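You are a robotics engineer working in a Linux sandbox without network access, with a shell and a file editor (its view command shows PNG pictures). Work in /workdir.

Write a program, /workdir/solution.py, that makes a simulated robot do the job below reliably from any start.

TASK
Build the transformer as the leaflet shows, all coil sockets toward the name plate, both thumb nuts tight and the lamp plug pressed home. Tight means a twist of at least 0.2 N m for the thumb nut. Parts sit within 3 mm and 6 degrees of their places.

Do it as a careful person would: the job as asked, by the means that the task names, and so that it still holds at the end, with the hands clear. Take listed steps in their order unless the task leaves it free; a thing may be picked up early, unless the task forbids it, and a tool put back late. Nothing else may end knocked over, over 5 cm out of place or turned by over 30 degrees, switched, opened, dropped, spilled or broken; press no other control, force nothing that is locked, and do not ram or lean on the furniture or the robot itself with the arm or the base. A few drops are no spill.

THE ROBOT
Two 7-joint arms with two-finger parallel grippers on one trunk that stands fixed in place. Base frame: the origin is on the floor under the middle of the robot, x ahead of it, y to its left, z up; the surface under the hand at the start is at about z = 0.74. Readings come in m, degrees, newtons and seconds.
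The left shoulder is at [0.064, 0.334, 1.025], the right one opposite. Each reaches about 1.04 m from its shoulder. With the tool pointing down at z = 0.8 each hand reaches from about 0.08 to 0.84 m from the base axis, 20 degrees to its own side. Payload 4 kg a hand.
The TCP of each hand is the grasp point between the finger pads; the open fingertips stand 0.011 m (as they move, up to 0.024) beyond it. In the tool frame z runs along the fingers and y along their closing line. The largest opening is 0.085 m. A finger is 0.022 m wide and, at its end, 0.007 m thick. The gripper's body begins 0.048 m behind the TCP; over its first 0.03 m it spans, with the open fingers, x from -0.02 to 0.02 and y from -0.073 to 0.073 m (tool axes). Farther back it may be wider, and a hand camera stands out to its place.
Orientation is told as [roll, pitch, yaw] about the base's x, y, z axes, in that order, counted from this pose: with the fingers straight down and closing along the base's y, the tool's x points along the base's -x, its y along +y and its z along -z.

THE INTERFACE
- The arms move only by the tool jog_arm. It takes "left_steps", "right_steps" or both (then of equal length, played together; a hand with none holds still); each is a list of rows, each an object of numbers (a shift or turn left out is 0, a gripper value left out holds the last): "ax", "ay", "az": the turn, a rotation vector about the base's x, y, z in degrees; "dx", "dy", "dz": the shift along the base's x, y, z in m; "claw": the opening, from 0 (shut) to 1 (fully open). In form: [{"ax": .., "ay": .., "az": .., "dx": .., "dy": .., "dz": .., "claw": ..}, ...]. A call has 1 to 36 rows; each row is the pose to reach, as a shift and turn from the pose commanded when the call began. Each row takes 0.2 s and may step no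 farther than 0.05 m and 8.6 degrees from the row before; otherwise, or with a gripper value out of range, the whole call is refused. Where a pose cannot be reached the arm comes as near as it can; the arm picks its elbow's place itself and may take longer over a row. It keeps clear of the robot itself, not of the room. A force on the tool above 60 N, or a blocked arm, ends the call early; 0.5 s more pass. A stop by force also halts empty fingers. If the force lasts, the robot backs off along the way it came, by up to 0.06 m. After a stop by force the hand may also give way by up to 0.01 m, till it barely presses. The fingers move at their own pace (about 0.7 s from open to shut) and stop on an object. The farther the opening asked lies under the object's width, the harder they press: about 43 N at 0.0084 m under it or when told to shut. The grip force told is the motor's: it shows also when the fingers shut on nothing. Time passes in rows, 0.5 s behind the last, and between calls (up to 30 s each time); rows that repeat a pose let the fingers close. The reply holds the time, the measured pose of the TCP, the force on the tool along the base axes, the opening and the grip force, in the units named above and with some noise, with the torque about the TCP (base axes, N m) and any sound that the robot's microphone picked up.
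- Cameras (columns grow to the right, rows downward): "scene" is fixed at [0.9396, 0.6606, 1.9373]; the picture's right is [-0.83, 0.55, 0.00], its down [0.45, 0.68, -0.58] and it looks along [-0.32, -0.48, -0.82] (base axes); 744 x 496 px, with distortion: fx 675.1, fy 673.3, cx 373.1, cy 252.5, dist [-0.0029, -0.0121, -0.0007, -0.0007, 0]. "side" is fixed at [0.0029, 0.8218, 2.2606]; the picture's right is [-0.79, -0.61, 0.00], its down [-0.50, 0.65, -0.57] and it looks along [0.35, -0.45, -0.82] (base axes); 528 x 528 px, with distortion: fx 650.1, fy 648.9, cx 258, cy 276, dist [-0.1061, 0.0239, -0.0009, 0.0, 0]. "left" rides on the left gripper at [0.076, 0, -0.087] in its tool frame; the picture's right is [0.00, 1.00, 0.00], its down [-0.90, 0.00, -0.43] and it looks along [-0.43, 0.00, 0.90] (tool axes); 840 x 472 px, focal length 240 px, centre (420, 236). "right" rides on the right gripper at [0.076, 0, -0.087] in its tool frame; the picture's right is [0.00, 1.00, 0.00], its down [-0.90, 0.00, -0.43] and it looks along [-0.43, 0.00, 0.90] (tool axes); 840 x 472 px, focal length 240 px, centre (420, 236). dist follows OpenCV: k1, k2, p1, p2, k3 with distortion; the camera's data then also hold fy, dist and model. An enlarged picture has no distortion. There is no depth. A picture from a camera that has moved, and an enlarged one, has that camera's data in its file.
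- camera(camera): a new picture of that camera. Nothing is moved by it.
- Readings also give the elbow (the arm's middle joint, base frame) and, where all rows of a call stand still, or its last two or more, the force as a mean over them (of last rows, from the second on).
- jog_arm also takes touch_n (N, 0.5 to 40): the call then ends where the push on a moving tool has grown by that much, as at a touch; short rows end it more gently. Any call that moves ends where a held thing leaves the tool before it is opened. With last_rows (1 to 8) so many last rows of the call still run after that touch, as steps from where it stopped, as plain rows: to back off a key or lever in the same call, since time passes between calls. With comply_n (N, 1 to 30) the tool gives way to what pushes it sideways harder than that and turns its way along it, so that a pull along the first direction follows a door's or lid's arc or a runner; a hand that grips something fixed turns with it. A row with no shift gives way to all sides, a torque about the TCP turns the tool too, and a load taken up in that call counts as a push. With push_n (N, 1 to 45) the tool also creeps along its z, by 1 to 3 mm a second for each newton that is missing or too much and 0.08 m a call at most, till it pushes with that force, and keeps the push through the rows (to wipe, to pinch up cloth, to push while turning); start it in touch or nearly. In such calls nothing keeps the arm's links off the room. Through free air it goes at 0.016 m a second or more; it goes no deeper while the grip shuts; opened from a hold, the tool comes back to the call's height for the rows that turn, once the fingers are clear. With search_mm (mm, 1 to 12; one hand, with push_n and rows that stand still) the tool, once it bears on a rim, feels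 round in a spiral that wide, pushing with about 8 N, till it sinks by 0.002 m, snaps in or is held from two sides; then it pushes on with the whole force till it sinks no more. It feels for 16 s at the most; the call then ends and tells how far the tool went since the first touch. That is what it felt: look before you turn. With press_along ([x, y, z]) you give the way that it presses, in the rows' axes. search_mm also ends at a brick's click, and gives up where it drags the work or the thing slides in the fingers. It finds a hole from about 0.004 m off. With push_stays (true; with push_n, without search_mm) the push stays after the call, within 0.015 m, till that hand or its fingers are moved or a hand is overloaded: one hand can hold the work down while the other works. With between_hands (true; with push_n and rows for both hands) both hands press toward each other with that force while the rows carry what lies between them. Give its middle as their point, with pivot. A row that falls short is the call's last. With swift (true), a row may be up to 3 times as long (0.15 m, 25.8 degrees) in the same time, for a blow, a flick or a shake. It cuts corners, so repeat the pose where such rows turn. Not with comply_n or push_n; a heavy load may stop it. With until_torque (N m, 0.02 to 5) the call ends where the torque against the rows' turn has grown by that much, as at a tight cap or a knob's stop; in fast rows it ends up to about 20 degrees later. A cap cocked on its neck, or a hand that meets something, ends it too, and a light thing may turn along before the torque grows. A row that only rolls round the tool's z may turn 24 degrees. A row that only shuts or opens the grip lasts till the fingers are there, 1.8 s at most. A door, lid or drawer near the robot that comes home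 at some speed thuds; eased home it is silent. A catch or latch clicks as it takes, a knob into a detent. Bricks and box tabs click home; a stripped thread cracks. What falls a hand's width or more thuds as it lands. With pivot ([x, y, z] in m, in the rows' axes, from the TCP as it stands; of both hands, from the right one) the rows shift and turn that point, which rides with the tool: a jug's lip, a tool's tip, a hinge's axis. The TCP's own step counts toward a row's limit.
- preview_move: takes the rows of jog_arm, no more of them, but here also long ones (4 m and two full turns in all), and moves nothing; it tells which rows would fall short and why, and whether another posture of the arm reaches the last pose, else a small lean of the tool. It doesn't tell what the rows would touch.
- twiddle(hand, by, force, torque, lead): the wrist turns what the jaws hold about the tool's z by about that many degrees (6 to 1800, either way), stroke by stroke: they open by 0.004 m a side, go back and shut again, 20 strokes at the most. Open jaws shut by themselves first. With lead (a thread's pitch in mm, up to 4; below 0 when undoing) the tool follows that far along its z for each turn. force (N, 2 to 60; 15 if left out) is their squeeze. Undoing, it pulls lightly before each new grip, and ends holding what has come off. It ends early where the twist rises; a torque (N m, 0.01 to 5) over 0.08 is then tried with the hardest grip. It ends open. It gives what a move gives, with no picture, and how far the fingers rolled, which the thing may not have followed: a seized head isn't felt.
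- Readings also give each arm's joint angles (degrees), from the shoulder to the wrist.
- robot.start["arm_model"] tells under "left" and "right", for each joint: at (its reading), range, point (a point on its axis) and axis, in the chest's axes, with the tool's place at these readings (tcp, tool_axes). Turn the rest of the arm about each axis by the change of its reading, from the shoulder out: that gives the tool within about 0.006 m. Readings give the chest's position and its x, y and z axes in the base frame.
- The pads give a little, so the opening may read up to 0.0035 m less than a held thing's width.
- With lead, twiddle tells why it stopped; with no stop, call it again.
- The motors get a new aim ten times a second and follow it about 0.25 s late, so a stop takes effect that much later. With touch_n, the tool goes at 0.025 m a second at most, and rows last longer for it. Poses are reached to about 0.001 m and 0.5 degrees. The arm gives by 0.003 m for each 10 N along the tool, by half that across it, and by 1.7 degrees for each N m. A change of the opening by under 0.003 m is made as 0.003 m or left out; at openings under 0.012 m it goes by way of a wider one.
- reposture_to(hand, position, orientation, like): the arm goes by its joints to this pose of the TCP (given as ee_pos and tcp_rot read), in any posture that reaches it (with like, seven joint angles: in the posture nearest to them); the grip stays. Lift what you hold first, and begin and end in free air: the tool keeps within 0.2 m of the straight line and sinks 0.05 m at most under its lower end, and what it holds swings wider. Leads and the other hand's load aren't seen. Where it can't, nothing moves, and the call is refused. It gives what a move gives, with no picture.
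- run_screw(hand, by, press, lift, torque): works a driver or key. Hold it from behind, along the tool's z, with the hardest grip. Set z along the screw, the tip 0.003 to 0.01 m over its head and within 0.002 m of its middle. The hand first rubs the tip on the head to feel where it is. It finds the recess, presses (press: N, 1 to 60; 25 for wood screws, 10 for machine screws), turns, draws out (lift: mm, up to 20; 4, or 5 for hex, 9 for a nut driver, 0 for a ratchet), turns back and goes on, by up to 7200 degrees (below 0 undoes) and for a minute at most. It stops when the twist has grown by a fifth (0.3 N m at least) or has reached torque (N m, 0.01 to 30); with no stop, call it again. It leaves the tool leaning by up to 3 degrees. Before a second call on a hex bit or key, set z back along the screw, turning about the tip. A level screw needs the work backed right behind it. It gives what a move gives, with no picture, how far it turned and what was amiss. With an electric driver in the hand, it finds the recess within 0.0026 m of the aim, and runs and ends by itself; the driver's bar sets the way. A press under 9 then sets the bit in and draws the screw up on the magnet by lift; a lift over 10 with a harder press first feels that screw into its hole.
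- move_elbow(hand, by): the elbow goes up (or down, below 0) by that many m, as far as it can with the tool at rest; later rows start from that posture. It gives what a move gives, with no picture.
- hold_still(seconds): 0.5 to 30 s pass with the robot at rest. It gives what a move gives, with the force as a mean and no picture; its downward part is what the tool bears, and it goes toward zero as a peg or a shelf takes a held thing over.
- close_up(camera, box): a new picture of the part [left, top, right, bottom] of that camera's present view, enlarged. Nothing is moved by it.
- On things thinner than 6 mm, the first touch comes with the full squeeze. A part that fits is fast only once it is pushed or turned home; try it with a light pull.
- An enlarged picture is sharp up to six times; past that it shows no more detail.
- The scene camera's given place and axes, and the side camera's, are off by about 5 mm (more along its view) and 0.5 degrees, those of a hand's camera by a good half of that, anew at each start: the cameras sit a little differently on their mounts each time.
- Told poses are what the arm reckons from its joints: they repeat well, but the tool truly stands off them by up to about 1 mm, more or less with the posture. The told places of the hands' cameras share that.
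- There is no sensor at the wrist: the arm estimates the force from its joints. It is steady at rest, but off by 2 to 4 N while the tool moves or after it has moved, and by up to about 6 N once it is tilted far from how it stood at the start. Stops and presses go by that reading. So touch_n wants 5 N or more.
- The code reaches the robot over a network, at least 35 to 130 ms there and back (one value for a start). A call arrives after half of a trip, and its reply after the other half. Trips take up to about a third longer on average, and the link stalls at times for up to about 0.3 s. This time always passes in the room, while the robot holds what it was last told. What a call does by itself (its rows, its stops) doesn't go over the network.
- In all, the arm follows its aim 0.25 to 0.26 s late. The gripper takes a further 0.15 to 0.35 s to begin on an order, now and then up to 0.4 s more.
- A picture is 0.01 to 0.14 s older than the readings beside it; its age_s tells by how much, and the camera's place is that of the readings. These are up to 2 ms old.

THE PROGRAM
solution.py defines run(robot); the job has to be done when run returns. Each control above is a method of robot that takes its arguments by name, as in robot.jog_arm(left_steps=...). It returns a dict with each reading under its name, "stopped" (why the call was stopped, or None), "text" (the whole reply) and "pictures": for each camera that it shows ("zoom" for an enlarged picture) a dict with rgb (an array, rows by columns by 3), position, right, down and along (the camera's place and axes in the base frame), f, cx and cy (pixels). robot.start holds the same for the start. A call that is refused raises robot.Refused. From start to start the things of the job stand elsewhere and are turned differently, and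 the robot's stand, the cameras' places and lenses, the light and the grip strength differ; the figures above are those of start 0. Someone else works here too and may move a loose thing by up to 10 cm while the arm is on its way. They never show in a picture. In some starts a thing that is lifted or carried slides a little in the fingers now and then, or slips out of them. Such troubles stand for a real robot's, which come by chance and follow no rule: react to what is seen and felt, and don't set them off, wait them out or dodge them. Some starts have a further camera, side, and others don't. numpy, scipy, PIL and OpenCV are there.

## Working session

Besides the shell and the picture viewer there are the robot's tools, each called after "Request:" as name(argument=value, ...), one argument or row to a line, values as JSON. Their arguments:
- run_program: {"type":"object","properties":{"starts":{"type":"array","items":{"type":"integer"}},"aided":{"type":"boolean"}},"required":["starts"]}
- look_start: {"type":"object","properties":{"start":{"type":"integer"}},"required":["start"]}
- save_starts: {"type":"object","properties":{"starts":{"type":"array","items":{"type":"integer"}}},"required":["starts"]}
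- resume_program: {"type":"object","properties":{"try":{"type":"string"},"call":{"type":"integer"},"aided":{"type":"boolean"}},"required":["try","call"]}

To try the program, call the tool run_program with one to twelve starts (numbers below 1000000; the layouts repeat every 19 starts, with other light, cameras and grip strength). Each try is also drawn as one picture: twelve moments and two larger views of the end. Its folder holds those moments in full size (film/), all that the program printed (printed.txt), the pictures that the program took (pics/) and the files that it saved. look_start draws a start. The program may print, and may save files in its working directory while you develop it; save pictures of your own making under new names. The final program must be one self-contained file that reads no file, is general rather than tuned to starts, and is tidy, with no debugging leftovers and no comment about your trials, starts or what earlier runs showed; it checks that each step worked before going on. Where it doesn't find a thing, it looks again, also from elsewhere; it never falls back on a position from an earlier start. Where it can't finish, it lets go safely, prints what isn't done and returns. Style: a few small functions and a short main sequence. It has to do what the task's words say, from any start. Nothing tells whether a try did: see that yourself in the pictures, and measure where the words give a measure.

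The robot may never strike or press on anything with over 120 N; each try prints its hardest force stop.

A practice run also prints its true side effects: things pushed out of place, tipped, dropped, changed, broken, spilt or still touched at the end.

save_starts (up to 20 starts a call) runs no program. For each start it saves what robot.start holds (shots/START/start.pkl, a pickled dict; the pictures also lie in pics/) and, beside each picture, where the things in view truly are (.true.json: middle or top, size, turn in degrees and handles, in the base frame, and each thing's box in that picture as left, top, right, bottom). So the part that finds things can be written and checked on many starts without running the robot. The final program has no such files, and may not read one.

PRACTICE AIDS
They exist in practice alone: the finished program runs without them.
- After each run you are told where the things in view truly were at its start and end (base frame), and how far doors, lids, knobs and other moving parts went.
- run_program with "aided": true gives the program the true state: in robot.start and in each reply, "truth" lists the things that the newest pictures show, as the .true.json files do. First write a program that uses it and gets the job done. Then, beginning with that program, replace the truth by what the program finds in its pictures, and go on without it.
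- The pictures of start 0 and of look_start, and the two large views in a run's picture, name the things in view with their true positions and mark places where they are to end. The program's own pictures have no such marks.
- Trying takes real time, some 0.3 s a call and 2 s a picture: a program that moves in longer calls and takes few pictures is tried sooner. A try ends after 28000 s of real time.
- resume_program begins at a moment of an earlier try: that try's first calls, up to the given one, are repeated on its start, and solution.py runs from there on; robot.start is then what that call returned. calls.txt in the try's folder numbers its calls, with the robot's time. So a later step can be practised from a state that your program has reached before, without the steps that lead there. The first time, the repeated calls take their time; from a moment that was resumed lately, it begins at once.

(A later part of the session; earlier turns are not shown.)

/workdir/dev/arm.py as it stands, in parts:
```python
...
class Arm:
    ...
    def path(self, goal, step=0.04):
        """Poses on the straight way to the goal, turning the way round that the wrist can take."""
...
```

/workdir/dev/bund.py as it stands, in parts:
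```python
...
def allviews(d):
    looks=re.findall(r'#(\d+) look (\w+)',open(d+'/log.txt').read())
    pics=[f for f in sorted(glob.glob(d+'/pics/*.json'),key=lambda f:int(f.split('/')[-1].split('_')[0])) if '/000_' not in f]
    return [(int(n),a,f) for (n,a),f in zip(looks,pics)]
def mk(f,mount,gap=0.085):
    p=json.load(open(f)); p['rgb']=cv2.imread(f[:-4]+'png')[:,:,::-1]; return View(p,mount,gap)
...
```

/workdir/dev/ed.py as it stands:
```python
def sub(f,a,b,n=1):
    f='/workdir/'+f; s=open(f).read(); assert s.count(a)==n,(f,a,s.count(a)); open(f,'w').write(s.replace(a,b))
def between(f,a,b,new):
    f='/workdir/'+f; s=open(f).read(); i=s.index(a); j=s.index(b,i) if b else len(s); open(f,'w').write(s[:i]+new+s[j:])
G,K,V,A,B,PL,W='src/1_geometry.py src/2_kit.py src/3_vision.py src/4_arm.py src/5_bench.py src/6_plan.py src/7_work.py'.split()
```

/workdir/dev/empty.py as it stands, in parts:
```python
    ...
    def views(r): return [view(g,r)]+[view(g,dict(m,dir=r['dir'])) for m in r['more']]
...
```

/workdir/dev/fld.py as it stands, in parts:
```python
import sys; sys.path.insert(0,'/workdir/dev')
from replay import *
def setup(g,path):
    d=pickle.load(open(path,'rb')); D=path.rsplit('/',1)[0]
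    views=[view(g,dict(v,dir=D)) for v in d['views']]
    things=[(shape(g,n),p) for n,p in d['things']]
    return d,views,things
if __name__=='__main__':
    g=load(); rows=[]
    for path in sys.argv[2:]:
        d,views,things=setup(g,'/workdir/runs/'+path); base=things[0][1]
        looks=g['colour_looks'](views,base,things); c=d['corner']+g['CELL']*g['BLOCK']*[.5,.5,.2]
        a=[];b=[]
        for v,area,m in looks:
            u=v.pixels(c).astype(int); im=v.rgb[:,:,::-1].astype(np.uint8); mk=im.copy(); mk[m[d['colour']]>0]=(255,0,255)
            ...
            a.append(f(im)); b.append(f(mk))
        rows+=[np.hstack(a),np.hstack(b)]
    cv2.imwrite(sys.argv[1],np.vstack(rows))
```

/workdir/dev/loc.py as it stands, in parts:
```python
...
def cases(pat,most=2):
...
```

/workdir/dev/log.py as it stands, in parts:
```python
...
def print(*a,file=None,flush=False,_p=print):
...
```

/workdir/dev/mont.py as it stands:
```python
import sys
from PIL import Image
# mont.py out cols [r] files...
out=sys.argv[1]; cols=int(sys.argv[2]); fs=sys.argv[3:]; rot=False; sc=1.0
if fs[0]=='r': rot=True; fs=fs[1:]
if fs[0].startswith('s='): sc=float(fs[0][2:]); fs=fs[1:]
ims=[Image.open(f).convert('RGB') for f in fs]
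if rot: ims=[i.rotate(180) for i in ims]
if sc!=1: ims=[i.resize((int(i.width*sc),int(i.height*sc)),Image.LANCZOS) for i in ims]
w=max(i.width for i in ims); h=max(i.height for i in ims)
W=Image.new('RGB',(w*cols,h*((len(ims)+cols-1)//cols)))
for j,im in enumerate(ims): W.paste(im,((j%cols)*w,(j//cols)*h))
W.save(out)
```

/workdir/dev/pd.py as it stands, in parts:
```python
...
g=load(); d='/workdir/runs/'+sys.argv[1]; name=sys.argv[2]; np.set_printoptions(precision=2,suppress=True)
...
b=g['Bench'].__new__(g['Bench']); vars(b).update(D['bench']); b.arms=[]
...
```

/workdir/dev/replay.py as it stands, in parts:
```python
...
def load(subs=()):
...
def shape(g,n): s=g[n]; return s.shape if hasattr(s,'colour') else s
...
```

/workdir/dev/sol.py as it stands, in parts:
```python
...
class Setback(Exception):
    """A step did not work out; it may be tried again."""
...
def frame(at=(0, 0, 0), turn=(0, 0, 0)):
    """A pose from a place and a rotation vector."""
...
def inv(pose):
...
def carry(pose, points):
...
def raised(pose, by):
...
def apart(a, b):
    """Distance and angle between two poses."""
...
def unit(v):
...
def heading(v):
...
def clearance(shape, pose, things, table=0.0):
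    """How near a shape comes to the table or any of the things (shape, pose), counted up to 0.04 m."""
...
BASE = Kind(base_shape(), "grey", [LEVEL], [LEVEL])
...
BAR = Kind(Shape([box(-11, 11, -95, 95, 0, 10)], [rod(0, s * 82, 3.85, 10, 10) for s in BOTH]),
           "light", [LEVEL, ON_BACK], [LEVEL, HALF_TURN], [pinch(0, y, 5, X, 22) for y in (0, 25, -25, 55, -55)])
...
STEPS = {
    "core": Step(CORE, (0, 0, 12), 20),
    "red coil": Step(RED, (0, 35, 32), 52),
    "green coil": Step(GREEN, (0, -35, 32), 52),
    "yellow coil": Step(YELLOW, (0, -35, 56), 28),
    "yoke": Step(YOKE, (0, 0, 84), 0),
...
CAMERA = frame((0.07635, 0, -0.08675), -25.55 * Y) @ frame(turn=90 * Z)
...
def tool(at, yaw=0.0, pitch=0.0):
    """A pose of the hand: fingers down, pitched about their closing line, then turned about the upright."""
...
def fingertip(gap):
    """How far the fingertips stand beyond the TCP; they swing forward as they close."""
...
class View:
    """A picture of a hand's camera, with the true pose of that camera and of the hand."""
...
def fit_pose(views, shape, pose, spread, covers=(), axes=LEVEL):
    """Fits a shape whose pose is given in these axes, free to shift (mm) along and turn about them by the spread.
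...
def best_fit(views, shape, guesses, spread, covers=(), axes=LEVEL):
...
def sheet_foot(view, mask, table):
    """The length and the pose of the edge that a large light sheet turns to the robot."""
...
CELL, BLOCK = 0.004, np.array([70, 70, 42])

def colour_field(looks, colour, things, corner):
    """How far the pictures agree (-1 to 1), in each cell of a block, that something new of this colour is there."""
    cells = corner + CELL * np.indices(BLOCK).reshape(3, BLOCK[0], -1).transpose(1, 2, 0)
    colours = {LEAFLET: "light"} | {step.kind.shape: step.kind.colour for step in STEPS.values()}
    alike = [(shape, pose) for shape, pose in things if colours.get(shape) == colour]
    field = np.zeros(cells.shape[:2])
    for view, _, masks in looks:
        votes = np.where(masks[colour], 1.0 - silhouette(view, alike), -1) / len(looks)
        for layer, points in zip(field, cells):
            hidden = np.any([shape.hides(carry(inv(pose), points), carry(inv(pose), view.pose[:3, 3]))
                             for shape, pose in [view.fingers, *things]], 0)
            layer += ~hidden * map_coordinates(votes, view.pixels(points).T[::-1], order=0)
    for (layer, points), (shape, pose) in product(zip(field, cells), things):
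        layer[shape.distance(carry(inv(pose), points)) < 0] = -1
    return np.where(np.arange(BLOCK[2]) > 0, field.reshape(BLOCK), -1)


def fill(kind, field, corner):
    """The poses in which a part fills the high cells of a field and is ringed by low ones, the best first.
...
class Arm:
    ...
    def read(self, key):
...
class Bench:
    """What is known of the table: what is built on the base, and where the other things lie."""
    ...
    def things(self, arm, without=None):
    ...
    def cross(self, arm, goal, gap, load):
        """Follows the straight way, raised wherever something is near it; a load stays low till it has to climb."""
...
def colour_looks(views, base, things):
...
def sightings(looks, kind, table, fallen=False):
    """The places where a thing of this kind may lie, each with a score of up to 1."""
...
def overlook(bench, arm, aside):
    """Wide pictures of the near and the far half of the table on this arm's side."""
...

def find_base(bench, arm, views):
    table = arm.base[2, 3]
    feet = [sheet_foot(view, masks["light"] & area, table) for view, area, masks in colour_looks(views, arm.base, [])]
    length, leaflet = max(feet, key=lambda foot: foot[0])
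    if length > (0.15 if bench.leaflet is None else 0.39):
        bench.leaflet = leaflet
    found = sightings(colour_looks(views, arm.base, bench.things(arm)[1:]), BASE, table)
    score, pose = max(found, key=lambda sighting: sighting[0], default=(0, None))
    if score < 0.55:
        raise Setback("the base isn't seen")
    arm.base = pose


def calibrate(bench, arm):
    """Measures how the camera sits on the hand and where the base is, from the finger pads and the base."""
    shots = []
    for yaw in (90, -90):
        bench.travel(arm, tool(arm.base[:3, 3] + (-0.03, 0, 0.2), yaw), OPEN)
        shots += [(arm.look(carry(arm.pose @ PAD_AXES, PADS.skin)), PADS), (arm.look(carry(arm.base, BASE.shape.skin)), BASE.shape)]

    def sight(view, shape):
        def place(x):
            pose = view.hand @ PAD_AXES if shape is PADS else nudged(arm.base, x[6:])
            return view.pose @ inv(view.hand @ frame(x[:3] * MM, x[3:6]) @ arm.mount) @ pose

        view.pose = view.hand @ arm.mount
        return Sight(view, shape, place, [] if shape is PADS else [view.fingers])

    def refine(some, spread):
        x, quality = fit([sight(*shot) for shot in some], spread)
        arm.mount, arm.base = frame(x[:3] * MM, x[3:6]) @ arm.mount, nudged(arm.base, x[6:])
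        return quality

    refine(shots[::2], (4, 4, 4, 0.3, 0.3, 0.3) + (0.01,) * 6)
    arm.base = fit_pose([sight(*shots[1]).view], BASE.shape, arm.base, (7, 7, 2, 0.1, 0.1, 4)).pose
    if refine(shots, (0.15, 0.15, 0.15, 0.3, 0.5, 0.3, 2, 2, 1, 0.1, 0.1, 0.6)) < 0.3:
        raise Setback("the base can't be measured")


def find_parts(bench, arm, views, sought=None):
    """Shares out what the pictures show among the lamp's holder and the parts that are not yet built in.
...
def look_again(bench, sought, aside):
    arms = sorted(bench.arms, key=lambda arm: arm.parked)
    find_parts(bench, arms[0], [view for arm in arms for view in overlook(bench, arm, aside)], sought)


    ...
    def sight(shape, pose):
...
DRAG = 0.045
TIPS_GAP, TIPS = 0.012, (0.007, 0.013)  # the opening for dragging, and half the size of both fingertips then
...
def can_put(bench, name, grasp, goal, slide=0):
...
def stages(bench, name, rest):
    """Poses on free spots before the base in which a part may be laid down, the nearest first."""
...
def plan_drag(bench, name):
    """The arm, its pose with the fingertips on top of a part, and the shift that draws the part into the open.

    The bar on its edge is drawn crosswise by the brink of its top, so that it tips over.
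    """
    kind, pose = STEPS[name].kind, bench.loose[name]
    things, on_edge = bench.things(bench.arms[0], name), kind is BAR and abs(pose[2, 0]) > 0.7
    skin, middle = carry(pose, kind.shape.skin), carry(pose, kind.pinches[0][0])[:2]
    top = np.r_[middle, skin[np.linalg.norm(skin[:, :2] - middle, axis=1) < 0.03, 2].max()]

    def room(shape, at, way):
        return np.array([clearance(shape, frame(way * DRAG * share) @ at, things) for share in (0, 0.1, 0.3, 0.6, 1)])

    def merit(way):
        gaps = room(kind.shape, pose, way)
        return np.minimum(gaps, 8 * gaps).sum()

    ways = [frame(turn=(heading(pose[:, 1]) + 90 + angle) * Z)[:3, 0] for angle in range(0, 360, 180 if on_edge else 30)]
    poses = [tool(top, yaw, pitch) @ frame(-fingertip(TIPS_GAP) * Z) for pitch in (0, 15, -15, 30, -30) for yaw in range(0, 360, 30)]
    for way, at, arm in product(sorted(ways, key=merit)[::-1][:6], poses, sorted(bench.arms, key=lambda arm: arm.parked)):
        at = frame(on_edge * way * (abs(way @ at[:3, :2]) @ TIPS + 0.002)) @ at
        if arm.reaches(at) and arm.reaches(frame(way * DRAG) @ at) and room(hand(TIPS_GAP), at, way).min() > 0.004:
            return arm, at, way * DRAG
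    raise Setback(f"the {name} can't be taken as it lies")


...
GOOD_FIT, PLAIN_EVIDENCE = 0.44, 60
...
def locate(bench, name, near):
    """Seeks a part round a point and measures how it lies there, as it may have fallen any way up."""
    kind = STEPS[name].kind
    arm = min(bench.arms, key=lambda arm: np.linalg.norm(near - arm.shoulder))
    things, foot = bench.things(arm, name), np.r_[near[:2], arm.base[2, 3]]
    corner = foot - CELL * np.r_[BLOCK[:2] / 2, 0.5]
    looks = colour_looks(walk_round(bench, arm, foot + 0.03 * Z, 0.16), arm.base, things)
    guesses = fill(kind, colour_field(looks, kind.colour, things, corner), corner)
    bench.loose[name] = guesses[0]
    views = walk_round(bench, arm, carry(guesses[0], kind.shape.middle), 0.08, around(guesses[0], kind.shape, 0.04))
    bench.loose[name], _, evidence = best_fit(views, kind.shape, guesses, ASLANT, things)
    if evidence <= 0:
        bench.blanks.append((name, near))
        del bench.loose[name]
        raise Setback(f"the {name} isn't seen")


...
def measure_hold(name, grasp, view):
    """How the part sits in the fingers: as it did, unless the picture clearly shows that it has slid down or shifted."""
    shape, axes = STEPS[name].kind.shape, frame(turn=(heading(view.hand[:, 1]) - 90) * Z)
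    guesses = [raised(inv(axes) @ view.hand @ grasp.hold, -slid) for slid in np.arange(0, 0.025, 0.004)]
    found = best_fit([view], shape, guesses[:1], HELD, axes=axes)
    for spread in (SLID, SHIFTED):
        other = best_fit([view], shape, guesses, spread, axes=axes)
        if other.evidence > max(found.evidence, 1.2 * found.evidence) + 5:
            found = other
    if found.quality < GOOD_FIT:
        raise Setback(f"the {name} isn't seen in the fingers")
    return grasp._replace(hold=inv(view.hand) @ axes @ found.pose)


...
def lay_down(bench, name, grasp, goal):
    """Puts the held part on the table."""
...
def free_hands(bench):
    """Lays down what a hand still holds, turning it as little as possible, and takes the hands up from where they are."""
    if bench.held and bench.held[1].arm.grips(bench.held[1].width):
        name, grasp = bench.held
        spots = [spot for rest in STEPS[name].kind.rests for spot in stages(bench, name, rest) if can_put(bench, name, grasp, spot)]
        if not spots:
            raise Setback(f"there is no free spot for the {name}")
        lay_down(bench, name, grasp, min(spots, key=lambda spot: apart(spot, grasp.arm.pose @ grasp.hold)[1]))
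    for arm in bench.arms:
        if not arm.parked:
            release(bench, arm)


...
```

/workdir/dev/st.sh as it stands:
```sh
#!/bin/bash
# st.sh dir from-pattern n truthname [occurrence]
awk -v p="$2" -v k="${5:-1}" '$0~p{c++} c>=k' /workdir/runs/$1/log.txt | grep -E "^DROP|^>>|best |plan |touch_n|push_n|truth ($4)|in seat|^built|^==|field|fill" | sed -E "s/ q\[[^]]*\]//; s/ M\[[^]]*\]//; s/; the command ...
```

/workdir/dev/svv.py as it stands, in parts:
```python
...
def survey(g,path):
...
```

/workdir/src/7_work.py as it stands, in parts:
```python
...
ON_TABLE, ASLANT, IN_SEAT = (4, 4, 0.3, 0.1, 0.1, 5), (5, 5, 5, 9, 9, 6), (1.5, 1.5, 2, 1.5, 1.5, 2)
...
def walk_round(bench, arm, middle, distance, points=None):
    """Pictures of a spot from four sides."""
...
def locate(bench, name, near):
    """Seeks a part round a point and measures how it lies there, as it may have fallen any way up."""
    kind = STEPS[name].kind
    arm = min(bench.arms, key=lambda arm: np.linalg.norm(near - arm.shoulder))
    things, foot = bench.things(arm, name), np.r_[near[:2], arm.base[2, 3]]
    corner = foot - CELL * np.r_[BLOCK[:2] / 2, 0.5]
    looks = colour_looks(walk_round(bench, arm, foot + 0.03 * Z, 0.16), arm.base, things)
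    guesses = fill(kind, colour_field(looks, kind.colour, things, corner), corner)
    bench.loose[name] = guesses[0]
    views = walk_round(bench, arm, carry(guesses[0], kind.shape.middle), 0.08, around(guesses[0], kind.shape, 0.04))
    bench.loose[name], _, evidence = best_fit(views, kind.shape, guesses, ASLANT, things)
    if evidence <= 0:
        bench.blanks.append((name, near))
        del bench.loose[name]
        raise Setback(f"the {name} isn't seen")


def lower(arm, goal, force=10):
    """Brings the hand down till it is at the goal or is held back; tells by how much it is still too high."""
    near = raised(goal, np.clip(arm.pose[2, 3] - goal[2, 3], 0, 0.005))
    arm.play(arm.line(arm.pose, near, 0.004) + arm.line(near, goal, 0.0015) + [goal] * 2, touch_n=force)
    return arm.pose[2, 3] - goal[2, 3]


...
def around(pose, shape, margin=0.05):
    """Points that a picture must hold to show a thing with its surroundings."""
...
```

```bash
cd /workdir/dev && cat ed.py && cat > e15.py <<'E'
from ed import *
sub(B,'''    arm.base = fit_pose([sight(*shots[1]).view], BASE.shape, arm.base, (7, 7, 2, 0.1, 0.1, 4)).pose
    if refine(shots, (0.15, 0.15, 0.15, 0.3, 0.5, 0.3, 2, 2, 1, 0.1, 0.1, 0.6)) < 0.3:
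''','''    first, second = (fit_pose([sight(*shot).view], BASE.shape, arm.base, (7, 7, 2, 0.1, 0.1, 4)).pose for shot in shots[1::2])
    arm.base = frame((first - second)[:3, 3] / 2) @ second  # a tilt of the camera moves the two apart
    seen, true = unit(carry(inv(arm.pose), [second[:3, 3], arm.base[:3, 3]]))
    arm.mount = frame(turn=np.degrees(np.cross(seen, true))) @ arm.mount
    if refine(shots, (0.15, 0.15, 0.15, 0.3, 0.3, 0.3, 1, 1, 1, 0.1, 0.1, 0.6)) < 0.3:
''')
sub(W,'''        if other.evidence > max(found.evidence, 1.2 * found.evidence) + 5:''','''        if other.evidence > max(found.evidence, 1.2 * found.evidence) + 5 or other.quality > found.quality + 0.3:''')
sub(W,'''    if evidence <= 0:''','''    if evidence < PLAIN_EVIDENCE:''')
sub(W,'''        spots = [spot for rest in STEPS[name].kind.rests for spot in stages(bench, name, rest) if can_put(bench, name, grasp, spot)]
        if not spots:
            raise Setback(f"there is no free spot for the {name}")
        lay_down(bench, name, grasp, min(spots, key=lambda spot: apart(spot, grasp.arm.pose @ grasp.hold)[1]))
''','''        spots = [spot for rest in STEPS[name].kind.rests for spot in stages(bench, name, rest)]
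        spots.sort(key=lambda spot: apart(spot, grasp.arm.pose @ grasp.hold)[1])
        goals = (raised(spot, up) for up in (0, 0.005, 0.015) for spot in spots)
        goal = next((goal for goal in goals if can_put(bench, name, grasp, goal)), None)
        if goal is None:
            raise Setback(f"there is no free spot for the {name}")
        lay_down(bench, name, grasp, goal)
''')
sub(B,'''def find_base(bench, arm, views):
    table = arm.base[2, 3]
    feet = [sheet_foot(view, masks["light"] & area, table) for view, area, masks in colour_looks(views, arm.base, [])]
    length, leaflet = max(feet, key=lambda foot: foot[0])
    if length > (0.15 if bench.leaflet is None else 0.39):
        bench.leaflet = leaflet
    found = sightings(colour_looks(views, arm.base, bench.things(arm)[1:]), BASE, table)
''','''def find_leaflet(bench, arm, views):
    feet = [sheet_foot(view, masks["light"] & area, arm.base[2, 3]) for view, area, masks in colour_looks(views, arm.base, [])]
    length, leaflet = max(feet, key=lambda foot: foot[0])
    if length > (0.15 if bench.leaflet is None else 0.39):
        bench.leaflet = leaflet


def find_base(bench, arm, views):
    found = sightings(colour_looks(views, arm.base, bench.things(arm)[1:]), BASE, arm.base[2, 3])
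''')
sub(B,'''            find_base(bench, arm, views)
''','''            find_leaflet(bench, arm, views)
            find_base(bench, arm, views)
''')
sub(B,'''    find_parts(bench, arms[0], [view for arm in arms for view in overlook(bench, arm, aside)], sought)
''','''    views = [view for arm in arms for view in overlook(bench, arm, aside)]
    find_leaflet(bench, arms[0], views)
    find_parts(bench, arms[0], views, sought)
''')
E
python3 e15.py
cat > lf.py <<'E'
from bund import *
# leaflet from later surveys against the first estimate
for d in sorted(glob.glob('/workdir/runs/027_*')):
    out=[]
    for f in sorted(glob.glob(d+'/survey*.pkl'),key=lambda f:int(re.findall(r'survey(\d+)',f)[0]))[:7]:
        S=pickle.load(open(f,'rb')); base,leaf,built,sought=S[-4:]; views=[]
        for rgb,ff,c,h,p in S[:-4]:
            T=h@CAMERA; views.append(View(dict(rgb=rgb,f=ff,cx=c[0]+.5,cy=c[1]+.5,position=T[:3,3],right=T[:3,0],down=T[:3,1],along=T[:3,2]),inv(h)@p,.085))
        feet=[sheet_foot(v,m['light']&a,base[2,3]) for v,a,m in colour_looks(views,base,[])]
        L,P=max(feet,key=lambda f:f[0])
        out.append('%d:%s/%.0f'%(L*1000,((P-leaf)[:2,3]*1000).round().astype(int),apart(P,leaf)[1]))
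    print(d[-2:],*out,flush=True)
E
timeout 560 python3 lf.py | cut -c1-200
```

```text
def sub(f,a,b,n=1):
    f='/workdir/'+f; s=open(f).read(); assert s.count(a)==n,(f,a,s.count(a)); open(f,'w').write(s.replace(a,b))
def between(f,a,b,new):
    f='/workdir/'+f; s=open(f).read(); i=s.index(a); j=s.index(b,i) if b else len(s); open(f,'w').write(s[:i]+new+s[j:])
G,K,V,A,B,PL,W='src/1_geometry.py src/2_kit.py src/3_vision.py src/4_arm.py src/5_bench.py src/6_plan.py src/7_work.py'.split()
49 430:[-3 -8]/0 432:[-1 -1]/0 438:[-1 -1]/0 428:[ -3 -11]/0 440:[ -5 -14]/1 441:[ -2 -12]/0 434:[-2 -9]/0
50 435:[ -3 -12]/0 431:[-2  7]/1 434:[-1  7]/1 431:[-1  5]/0 435:[-4 -6]/1 431:[-3  6]/1 438:[ -1 -13]/0
51 438:[  1 -10]/0 438:[0 8]/1 433:[4 5]/0 435:[2 5]/1 439:[3 6]/0 438:[3 6]/0
52 432:[  3 -13]/0 431:[  2 -13]/0 430:[  3 -12]/0 430:[  3 -12]/0 432:[  3 -12]/0
53 436:[5 5]/0 438:[6 8]/0 436:[ 5 -9]/0 439:[7 9]/0 438:[6 7]/0 435:[6 0]/0 429:[ 2 -8]/1
54 437:[ 0 -8]/0 437:[ 0 -7]/0 436:[ 0 -6]/0 436:[-1 -6]/1 438:[ 0 -6]/0 435:[-1 -7]/1
55 436:[ -4 -18]/1 435:[ -4 -18]/0 437:[ -5 -16]/0 437:[ -4 -19]/1 435:[ -4 -19]/0 437:[ -4 -20]/1 435:[ -4 -17]/1
56 439:[ 3 -1]/0 433:[  4 -14]/0 440:[  5 -17]/0 433:[  5 -13]/0 432:[  5 -19]/0 434:[ 2 -3]/0 434:[  5 -14]/0
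58 435:[ 0 -2]/0 434:[ 1 -3]/0 262:[  13 -145]/13 442:[ 0 -9]/0 428:[  0 -22]/0 260:[  19 -148]/14 278:[  19 -121]/13
61 432:[-4  6]/1 435:[-1 -6]/0 427:[1 4]/0 427:[-1 -3]/0 430:[-1  5]/0 432:[-1  6]/1 432:[-1  0]/0
64 438:[  6 -11]/1 280:[  27 -148]/14 431:[ 9 -7]/1 435:[ 5 -4]/0 437:[ 10 -12]/1 438:[ 7 -3]/1 428:[ 11 -11]/1
66 434:[ 1 -2]/0 439:[ 7 -4]/1 434:[53 16]/10 435:[53 12]/10 427:[55  3]/9 431:[53  5]/10 433:[53 10]/8
```

```bash
cd /workdir/dev && cat > cal3.py <<'E'
from bund import *
seen=set(); k=0
class FA:
    gap=.085
    def look(s,points=None):
        return mk(s.files.pop(0),s.mount)
for d in sorted(glob.glob('/workdir/runs/02[1-7]_*'))[::-1]:
    s=d.split('start')[1]
    cks=sorted(glob.glob(d+'/ck*.pkl'),key=lambda f:int(re.findall(r'ck(\d+)',f)[0]))
    if s in seen or not cks or '026' in d: continue
    seen.add(s); k+=1
    if k%2!=int(sys.argv[1]): continue
    D=pickle.load(open(cks[0],'rb')); V=[v for v in allviews(d) if v[0]<=D['n']]
    out=''; b=Bench.__new__(Bench); b.built={}; b.loose={}; b.leaflet=b.holder=None
    for A in D['arms']:
        a=FA(); a.files=[f for n,x,f in V if x==A['name']][:6]; a.mount=CAMERA; a.base=frame((.6,0,.74)); fs=a.files[2:]
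        def travel(arm,goal,gap=None): arm.pose=mk(arm.files[0],CAMERA).hand
        b.travel=travel
        views=[a.look(),a.look()]
        try: find_leaflet(b,a,views); find_base(b,a,views); calibrate(b,a)
        except Setback as e: out+=' | '+str(e); continue
        rs=[fit_pose([mk(f,a.mount)],BASE.shape,a.base,(3,3,3,.1,.1,.3)) for f in fs[1::2]]
        out+=' | %s '%((a.base-A['base'])[:3,3]*1000).round(1)+' '.join('%.2f %.1f'%(r.quality,np.linalg.norm((r.pose-a.base)[:2,3])*1000) for r in rs)
    print(s,out,flush=True)
E
(OMP_NUM_THREADS=1 timeout 570 python3 cal3.py 0 > /tmp/c0 &  OMP_NUM_THREADS=1 timeout 570 python3 cal3.py 1 > /tmp/c1; wait); cat /tmp/c0 /tmp/c1 | cut -c1-130
```

```text
64  | [0.  0.  0.1] 0.54 0.0 0.53 0.0 | [-0.  0. -0.] 0.49 0.0 0.48 0.0
58  | [-0.   1.9  0.4] 0.39 0.1 0.44 0.1 | [-0.  0. -0.] 0.49 0.0 0.50 0.0
55  | [-0.  0. -0.] 0.51 0.0 0.48 0.0 | [ 0.  0. -0.] 0.50 0.0 0.48 0.0
53  | [ 0.  0. -0.] 0.40 0.0 0.32 0.1 | [-0.   0.  -0.1] 0.44 0.0 0.46 0.0
51  | [ 0.  0. -0.] 0.49 0.0 0.48 0.0 | [0.  0.1 0.1] 0.44 0.0 0.42 0.1
49  | [ 0.  -0.   0.1] 0.47 0.1 0.44 0.1 | [0.  0.  0.1] 0.51 0.1 0.51 0.0
65  | [-0. -0.  0.] 0.36 0.0 0.33 0.0 | [ 0.   0.  -0.1] 0.42 0.0 0.42 0.0
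62  | [-0.  -0.   0.1] 0.42 0.0 0.39 0.1 | [ 0.   0.1 -0.1] 0.41 0.0 0.34 0.0
59  | [ 0.   0.  -0.1] 0.49 0.0 0.47 0.0 | [ 0.  0. -0.] 0.52 0.0 0.48 0.0
48  | [ 0.  0. -0.] 0.48 0.0 0.47 0.0 | [-0.  0.  0.] 0.47 0.0 0.46 0.0
46  | [ 0.  0. -0.] 0.50 0.0 0.47 0.0 | [-0.  0. -0.] 0.47 0.1 0.47 0.0
34  | [-0.  -0.   0.1] 0.41 0.1 0.40 0.0 | [ 0.  0. -0.] 0.50 0.0 0.50 0.0
44  | [-0. -0. -0.] 0.47 0.1 0.46 0.0 | [ 0.  0. -0.] 0.48 0.0 0.50 0.0
42  | [0.  0.1 0. ] 0.45 0.0 0.47 0.0 | [0. 0. 0.] 0.50 0.0 0.51 0.0
39  | [ 0.   0.1 -0.3] 0.39 0.0 0.37 0.0 | [-0. -0.  0.] 0.48 0.0 0.47 0.0
26  | [ 0.   0.  -0.2] 0.36 0.0 0.34 0.1 | [-0.  0.  0.] 0.47 0.0 0.45 0.0
66  | [-0.  0.  0.] 0.49 0.0 0.46 0.0 | [ 0. -0. -0.] 0.49 0.0 0.48 0.0
61  | [-0.  0. -0.] 0.51 0.0 0.51 0.0 | [-0.   0.  -0.1] 0.48 0.0 0.49 0.0
56  | [ 0.  -0.  -0.2] 0.37 0.1 0.35 0.0 | [0. 0. 0.] 0.43 0.0 0.43 0.0
54  | [ 0.   0.  -0.2] 0.39 0.0 0.40 0.0 | [-0.  0. -0.] 0.43 0.0 0.45 0.0
52  | [-0. -0.  0.] 0.46 0.0 0.43 0.0 | [-0.   0.   0.1] 0.41 0.0 0.39 0.0
50  | [ 0. -0.  0.] 0.49 0.0 0.47 0.0 | [-0.   0.   0.1] 0.51 0.0 0.50 0.0
67  | [ 0.   0.  -0.1] 0.39 0.0 0.39 0.0 | [-0.   0.  -0.1] 0.48 0.0 0.49 0.0
63  | [-0.  -0.   0.1] 0.48 0.0 0.48 0.0 | [ 0.   0.  -0.1] 0.50 0.0 0.49 0.0
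60  | [0.  0.  0.1] 0.44 0.0 0.44 0.0 | [ 0.  0. -0.] 0.44 0.0 0.43 0.0
57  | [0. 0. 0.] 0.41 0.0 0.37 0.1 | [-0.   0.1  0.1] 0.46 0.0 0.44 0.0
47  | [ 0.  0. -0.] 0.50 0.0 0.48 0.0 | [0. 0. 0.] 0.52 0.0 0.51 0.0
40  | [-0.   0.1  0.1] 0.50 0.0 0.47 0.1 | [-0.   0.   0.2] 0.46 0.0 0.45 0.0
45  | [-0.  0.  0.] 0.43 0.0 0.41 0.0 | [-0.   0.1 -0.1] 0.41 0.0 0.39 0.0
43  | [ 0.  0. -0.] 0.48 0.0 0.45 0.0 | [0. 0. 0.] 0.53 0.0 0.52 0.0
41  | [-0.   0.  -0.1] 0.44 0.0 0.45 0.0 | [0. 0. 0.] 0.48 0.0 0.47 0.0
38  | [-0.  -0.1  0.3] 0.38 0.1 0.35 0.0 | [0.  0.  0.1] 0.39 0.0 0.36 0.0
19  | [ 0.  -0.  -0.1] 0.41 0.0 0.38 0.0 | [-0.   0.   0.1] 0.49 0.0 0.47 0.0
```

```bash
cd /workdir/dev && cat > e16.py <<'E'
from ed import *
sub(PL,'''    poses = [tool(top, yaw, pitch) @ frame(-fingertip(TIPS_GAP) * Z) for pitch in (0, 15, -15, 30, -30) for yaw in range(0, 360, 30)]
''','''    slants = [angle * Y for angle in (0, 15, -15, 30, -30)] + [angle * X for angle in (15, -15) if not on_edge]
    poses = [tool(top, yaw) @ frame(turn=slant) @ frame(-fingertip(TIPS_GAP) * Z) for slant in slants for yaw in range(0, 360, 30)]
''')
E
python3 e16.py; python3 pd.py 027_start61 "clamp bar" | head; python3 - <<'E'
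import sys; sys.argv=['','027_start61','clamp bar']
exec(open('pd.py').read().split("t=time.time(); r=g['plan']")[0])
globals().update({k:v for k,v in g.items() if not k.startswith('__')})
P=b.loose[name]; things=b.things(b.arms[0],name)
for ang in range(0,360,30):
    way=frame(turn=(heading(P[:,1])+90+ang)*Z)[:3,0]
    print(way.round(2),[round(clearance(BAR.shape,frame(way*DRAG*s)@P,things)*1000,1) for s in (0,.1,.3,.6,1)])
E
```

```text
/workdir/runs/027_start61/ck756.pkl part [ 81.23 -49.62   1.67] leaflet [213.17   6.05   1.96]
plan False 1.3
right [712.36 -15.72 773.73] [ 0.13  0.22 -0.97] [-0.48 -0.84 -0.26] [ 42.35 -15.2    0.  ] 0.4
 drag right [ 42. -15.   0.] True
/workdir/runs/027_start61/ck756.pkl part [ 81.23 -49.62   1.67] leaflet [213.17   6.05   1.96]
[ 0.94 -0.34  0.  ] [np.float64(4.5), np.float64(7.3), np.float64(15.0), np.float64(24.9), np.float64(34.4)]
[0.98 0.18 0.  ] [np.float64(4.5), np.float64(7.3), np.float64(12.8), np.float64(22.7), np.float64(32.5)]
[0.76 0.65 0.  ] [np.float64(4.5), np.float64(6.3), np.float64(9.8), np.float64(15.0), np.float64(26.2)]
[0.34 0.94 0.  ] [np.float64(4.5), np.float64(4.3), np.float64(4.0), np.float64(3.9), np.float64(5.7)]
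[-0.18  0.98  0.  ] [np.float64(4.5), np.float64(2.0), np.float64(-2.1), np.float64(-2.7), np.float64(-4.2)]
[-0.65  0.76  0.  ] [np.float64(4.5), np.float64(0.7), np.float64(-2.7), np.float64(-2.6), np.float64(-1.7)]
[-0.94  0.34  0.  ] [np.float64(4.5), np.float64(0.1), np.float64(-2.7), np.float64(-1.7), np.float64(-5.7)]
[-0.98 -0.18  0.  ] [np.float64(4.5), np.float64(0.7), np.float64(-2.7), np.float64(-2.6), np.float64(-5.8)]
[-0.76 -0.65  0.  ] [np.float64(4.5), np.float64(2.4), np.float64(-2.1), np.float64(-2.7), np.float64(-2.6)]
[-0.34 -0.94  0.  ] [np.float64(4.5), np.float64(4.6), np.float64(4.4), np.float64(3.8), np.float64(4.5)]
[ 0.18 -0.98  0.  ] [np.float64(4.5), np.float64(5.5), np.float64(9.6), np.float64(14.4), np.float64(21.8)]
[ 0.65 -0.76  0.  ] [np.float64(4.5), np.float64(7.4), np.float64(13.3), np.float64(22.0), np.float64(35.3)]
```

```bash
cd /workdir && grep -n "^DROP" runs/027_start56/log.txt; dev/st.sh 027_start56 "^DROP.* nut" 44 "thumb nut" 2; cat dev/loc.py | head -50
```

```text
119:DROP red coil at [ -4.  83. 194.]
305:DROP green coil at [ -4. -35. 182.]
605:DROP yellow coil at [-72. -23. 136.]
1246:DROP right nut at [-36. -16. 173.]
# loc.py run-pattern [fit] : replays locate offline
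from fld import *
import re,os
TN=dict(CORE='horseshoe core',RED='red coil',GREEN='green coil',YELLOW='yellow coil',YOKE='iron yoke',BAR='clamp bar',NUT='thumb nut',PLUG='lamp plug')
def cases(pat,most=2):
    for d in sorted(glob.glob('/workdir/runs/'+pat)):
        L=open(d+'/log.txt').read().split('\n'); tr={}; seen=collections.Counter()
        for i,l in enumerate(L):
            m=re.match(r' +truth ([a-z ]+) \((-?\d+), (-?\d+), (-?\d+)\) (\S+).*tilt.: (\d+)',l)
            if m: tr.setdefault(m[1],[]).append((np.array([int(m[k]) for k in(2,3,4)]),float(m[5]),int(m[6])))
            m=re.match(r' +field(\d+)',l)
            if m:
                nm=L[i+1].split()[1]; key=(nm,tuple(tr[TN[nm]][-1][0]//4)); seen[key]+=1
                old=next((x for x in L[i:] if ' best ' in x),'')
                if seen[key]<=most and not(d.endswith("025_start63") and int(m[1])>450) and not (d.endswith("025_start60") and int(m[1])>200): yield d,int(m[1]),nm,tr[TN[nm]][-3 if nm=='NUT' else -1:],old
def zooms(g,d,n,nm):
    R=[r for r in pickle.load(open(d+'/fits.pkl','rb')) if n<r['n']<n+14 and r['shape']==nm and len(r['more'])==3]
    return R and [view(g,dict(v,dir=d)) for v in [R[0]]+R[0]['more']]
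if __name__=='__main__':
    g=load(); part=int(sys.argv[2]); fit=len(sys.argv)>3 and sys.argv[3]=='fit'; only=sys.argv[4:] 
    os.makedirs('/tmp/fc',exist_ok=True)
    for k,(d,n,nm,tr,old) in enumerate(cases(sys.argv[1])):
        if k%2!=part or only and nm not in only: continue
        D,views,things=setup(g,f'{d}/field{n}.pkl'); kind=g[nm]; c=f"/tmp/fc/{d.split('/')[-1]}_{n}.npy"
        if not os.path.exists(c): np.save(c,g['colour_field'](g['colour_looks'](views,things[0][1],things),D['colour'],things,D['corner']).astype(np.float32))
        r=g['fill'](kind,np.load(c),D['corner'])
        def err(p):
            m=g['carry'](p,kind.shape.middle)*1000; t=min(tr,key=lambda t:np.linalg.norm(m-t[0]))
            return f"d{(m-t[0]).round().astype(int).tolist()} tilt{np.degrees(np.arccos(p[2,2])):.0f}/{t[2]} yaw{g['wrap'](2*(g['heading'](p[:,1])-t[1]))/2:.0f}"
        s=f"{d[-2:]} {n} {nm} n={len(r)} "+(err(r[0]) if len(r) else '')
        if fit and len(r):
            z=zooms(g,d,n,nm)
            if z:
                t=time.time(); f=g['measure_fallen'](z,kind,r,things) if 'measure_fallen' in g else g['best_fit'](z,kind.shape,r,g['ASLANT'],things)
                s+=f" | q{f.quality:.2f} e{f.evidence:.0f} {err(f.pose)} {time.time()-t:.0f}s"
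        print(s,'| old',re.findall(r'e=(-?\d+)',old)[:1],flush=True)
```

```bash
cd /workdir && dev/st.sh 027_start56 "^DROP right nut" 34 "thumb nut"; cat dev/fld.py | head -30
```

```text
DROP right nut at [-36. -16. 173.]
 truth thumb nut (587, 3, 759) -49.0 (26, 26, 14) {'tilt': 0, [0.752, 0.766]}
>> right nut: dev drop
== right nut
 best NUT of 3 #1 q=0.22 e=-22/-37 [635.7 -90.7 855.1] [0.33 2.05 -0.03]
 best NUT of 3 #0 q=0.22 e=-18/-37 [635.2 -91.9 853.8] [-1.76 4.35 -1.59]
 in seat None
 field849 dark views 4 max 0.75 5.7s
 fill NUT n=21 [626.7 -74.4 755.6] [-179.59 -0.6 -126.11] 0.7s
 best NUT of 21 #6 q=0.21 e=-4/-10 [627.1 -64.2 757.4] [18.79 -84.19 -130.11]
>> right nut: the right nut isn't seen
== right nut
 best NUT of 3 #1 q=0.22 e=-23/-34 [635.8 -90.6 855.2] [0.4 1.88 -0.16]
 best NUT of 3 #0 q=0.20 e=-14/-37 [635.2 -91.9 853.6] [-1.15 4.57 -3.14]
 in seat None
 field895 dark views 4 max 0.75 5.2s
 fill NUT n=22 [626.8 -75.1 755. ] [-179.38 0.27 -124.06] 0.5s
 best NUT of 22 #21 q=0.20 e=-8/-11 [627.1 -65.6 760.4] [-91.59 1.33 -5.67]
>> right nut: the right nut isn't seen
== right nut
 best NUT of 3 #0 q=0.22 e=-19/-35 [636.3 -90.7 855. ] [0.69 0.64 0.84]
 best NUT of 3 #1 q=0.24 e=-20/-39 [635.4 -89.4 855.5] [5.44 4.99 -5.7 ]
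 in seat None
 field936 dark views 4 max 0.75 5.0s
 fill NUT n=20 [626.2 -74.9 755.6] [-179.65 0.36 -124.21] 0.5s
 best NUT of 20 #5 q=0.19 e=-8/-13 [631.1 -53.6 757.2] [1.81 -82.37 69.9 ]
>> right nut: the right nut isn't seen
== right nut
 best NUT of 3 #1 q=0.23 e=-18/-36 [636.3 -90.6 855.3] [0.74 0.46 0.85]
 best NUT of 3 #0 q=0.20 e=-18/-37 [635.2 -91.8 853.7] [-1.07 4.56 -2.74]
 in seat None
 field980 dark views 4 max 0.75 5.2s
 fill NUT n=22 [627.1 -75.7 755.3] [180. -0.12 -125.59] 0.5s
 best NUT of 22 #21 q=0.20 e=-9/-14 [627.7 -65.5 760.4] [-92.96 5.51 -4.1 ]
import sys; sys.path.insert(0,'/workdir/dev')
from replay import *
def setup(g,path):
    d=pickle.load(open(path,'rb')); D=path.rsplit('/',1)[0]
    views=[view(g,dict(v,dir=D)) for v in d['views']]
    things=[(shape(g,n),p) for n,p in d['things']]
    return d,views,things
if __name__=='__main__':
    g=load(); rows=[]
    for path in sys.argv[2:]:
        d,views,things=setup(g,'/workdir/runs/'+path); base=things[0][1]
        looks=g['colour_looks'](views,base,things); c=d['corner']+g['CELL']*g['BLOCK']*[.5,.5,.2]
        a=[];b=[]
        for v,area,m in looks:
            u=v.pixels(c).astype(int); im=v.rgb[:,:,::-1].astype(np.uint8); mk=im.copy(); mk[m[d['colour']]>0]=(255,0,255)
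            f=lambda i:cv2.resize(cv2.getRectSubPix(np.ascontiguousarray(i),(220,170),(float(u[0]),float(u[1]))),None,fx=1.5,fy=1.5)
            a.append(f(im)); b.append(f(mk))
        rows+=[np.hstack(a),np.hstack(b)]
    cv2.imwrite(sys.argv[1],np.vstack(rows))
```

```bash
cd /workdir/dev && python3 fld.py /tmp/f56.png 027_start56/field849.pkl && python3 mont.py /tmp/m56.png 2 s=0.8 $(ls ../runs/027_start56/v8[34]*.png | tail -4)
```

```text
(no output)
```

View /tmp/f56.png

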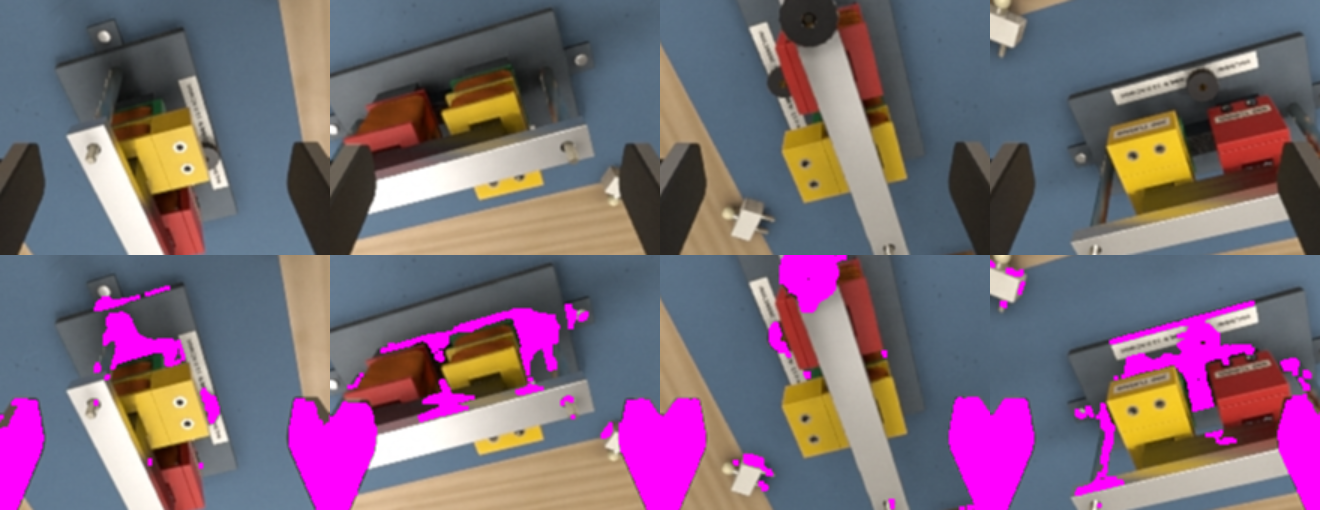

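```bash
cd /workdir/dev && cat > loc2.py <<'E'
from loc import *
g=load()
for pat in sys.argv[1:]:
  for k,(d,n,nm,tr,old) in enumerate(cases(pat,1)):
    e=int(re.findall(r'e=(-?\d+)',old)[0])
    if e>60: continue
    D,views,things=setup(g,f'{d}/field{n}.pkl'); kind=g[nm]; c=f"/tmp/fc/{d.split('/')[-1]}_{n}.npy"; os.makedirs('/tmp/fc',exist_ok=True)
    if not os.path.exists(c): np.save(c,g['colour_field'](g['colour_looks'](views,things[0][1],things),D['colour'],things,D['corner']).astype(np.float32))
    F=np.load(c); out=[]
    for i in range(5):
        p=g['fill'](kind,F,D['corner'])[0]; m=g['carry'](p,kind.shape.middle)
        out.append(int(min(np.linalg.norm(m*1000-t[0]) for t in tr)))
        cells=D['corner']+g['CELL']*np.indices(g['BLOCK']).transpose(1,2,3,0)
        F=np.where(np.linalg.norm(cells-m,axis=-1)<0.025,np.minimum(F,0),F)
    print(d[-11:],n,nm,e,out,flush=True)
E
timeout 560 python3 loc2.py '027*' '025*' | cut -c1-120
```

```text
027_start53 381 NUT -15 [406, 385, 393, 377, 435]
027_start53 461 NUT -33 [422, 389, 384, 414, 396]
027_start53 505 NUT -20 [422, 390, 396, 417, 384]
027_start53 594 NUT -16 [3166, 3141, 3069, 3108, 3047]
027_start55 573 NUT -11 [1509, 1478, 1525, 1442, 1472]
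027_start56 220 GREEN 9 [11, 14, 11, 16, 11]
027_start56 263 GREEN 12 [10, 14, 16, 18, 10]
027_start56 849 NUT -4 [87, 6, 57, 101, 28]
027_start64 415 NUT -28 [1580, 1571, 1578, 1565, 1618]
025_start58 74 CORE -162 [3, 2, 2, 2, 2]
025_start60 189 GREEN -251 [387, 387, 387, 387, 387]
025_start62 466 PLUG -7 [11, 126, 144, 105, 76]
025_start64 79 CORE -14 [8, 2, 10, 12, 12]
025_start66 76 CORE -76 [2, 2, 5, 6, 3]
```

```bash
cd /workdir/dev && cat > e17.py <<'E'
from ed import *
sub(V,'''def colour_field(looks, colour, things, corner):
    """How far the pictures agree (-1 to 1), in each cell of a block, that something new of this colour is there."""
    cells = corner + CELL * np.indices(BLOCK).reshape(3, BLOCK[0], -1).transpose(1, 2, 0)
''','''def block_cells(corner):
    return corner + CELL * np.indices(BLOCK).transpose(1, 2, 3, 0)


def colour_field(looks, colour, things, corner):
    """How far the pictures agree (-1 to 1), in each cell of a block, that something new of this colour is there."""
    cells = block_cells(corner).reshape(BLOCK[0], -1, 3)
''')
between(W,'''    guesses = fill(kind, colour_field(''','''def lower(''','''    field = colour_field(looks, kind.colour, things, corner)
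    for _ in range(3):
        guesses = fill(kind, field, corner)
        bench.loose[name], middle = guesses[0], carry(guesses[0], kind.shape.middle)
        views = walk_round(bench, arm, middle, 0.08, around(guesses[0], kind.shape, 0.04))
        bench.loose[name], _, evidence = best_fit(views, kind.shape, guesses, ASLANT, things)
        if evidence > PLAIN_EVIDENCE:
            return
        field[(np.linalg.norm(block_cells(corner) - middle, axis=-1) < 0.025) & (field > 0)] = 0  # it may be a shadow
    bench.blanks.append((name, near))
    del bench.loose[name]
    raise Setback(f"the {name} isn't seen")


''')
E
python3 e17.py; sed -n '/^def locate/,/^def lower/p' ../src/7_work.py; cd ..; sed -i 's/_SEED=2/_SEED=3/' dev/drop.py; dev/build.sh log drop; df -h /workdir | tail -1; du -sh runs
```

```text
def locate(bench, name, near):
    """Seeks a part round a point and measures how it lies there, as it may have fallen any way up."""
    kind = STEPS[name].kind
    arm = min(bench.arms, key=lambda arm: np.linalg.norm(near - arm.shoulder))
    things, foot = bench.things(arm, name), np.r_[near[:2], arm.base[2, 3]]
    corner = foot - CELL * np.r_[BLOCK[:2] / 2, 0.5]
    looks = colour_looks(walk_round(bench, arm, foot + 0.03 * Z, 0.16), arm.base, things)
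    field = colour_field(looks, kind.colour, things, corner)
    for _ in range(3):
        guesses = fill(kind, field, corner)
        bench.loose[name], middle = guesses[0], carry(guesses[0], kind.shape.middle)
        views = walk_round(bench, arm, middle, 0.08, around(guesses[0], kind.shape, 0.04))
        bench.loose[name], _, evidence = best_fit(views, kind.shape, guesses, ASLANT, things)
        if evidence > PLAIN_EVIDENCE:
            return
        field[(np.linalg.norm(block_cells(corner) - middle, axis=-1) < 0.025) & (field > 0)] = 0  # it may be a shadow
    bench.blanks.append((name, near))
    del bench.loose[name]
    raise Setback(f"the {name} isn't seen")


def lower(arm, goal, force=10):
/dev/vda        252G   18G   64G  23% /
17G	runs
```

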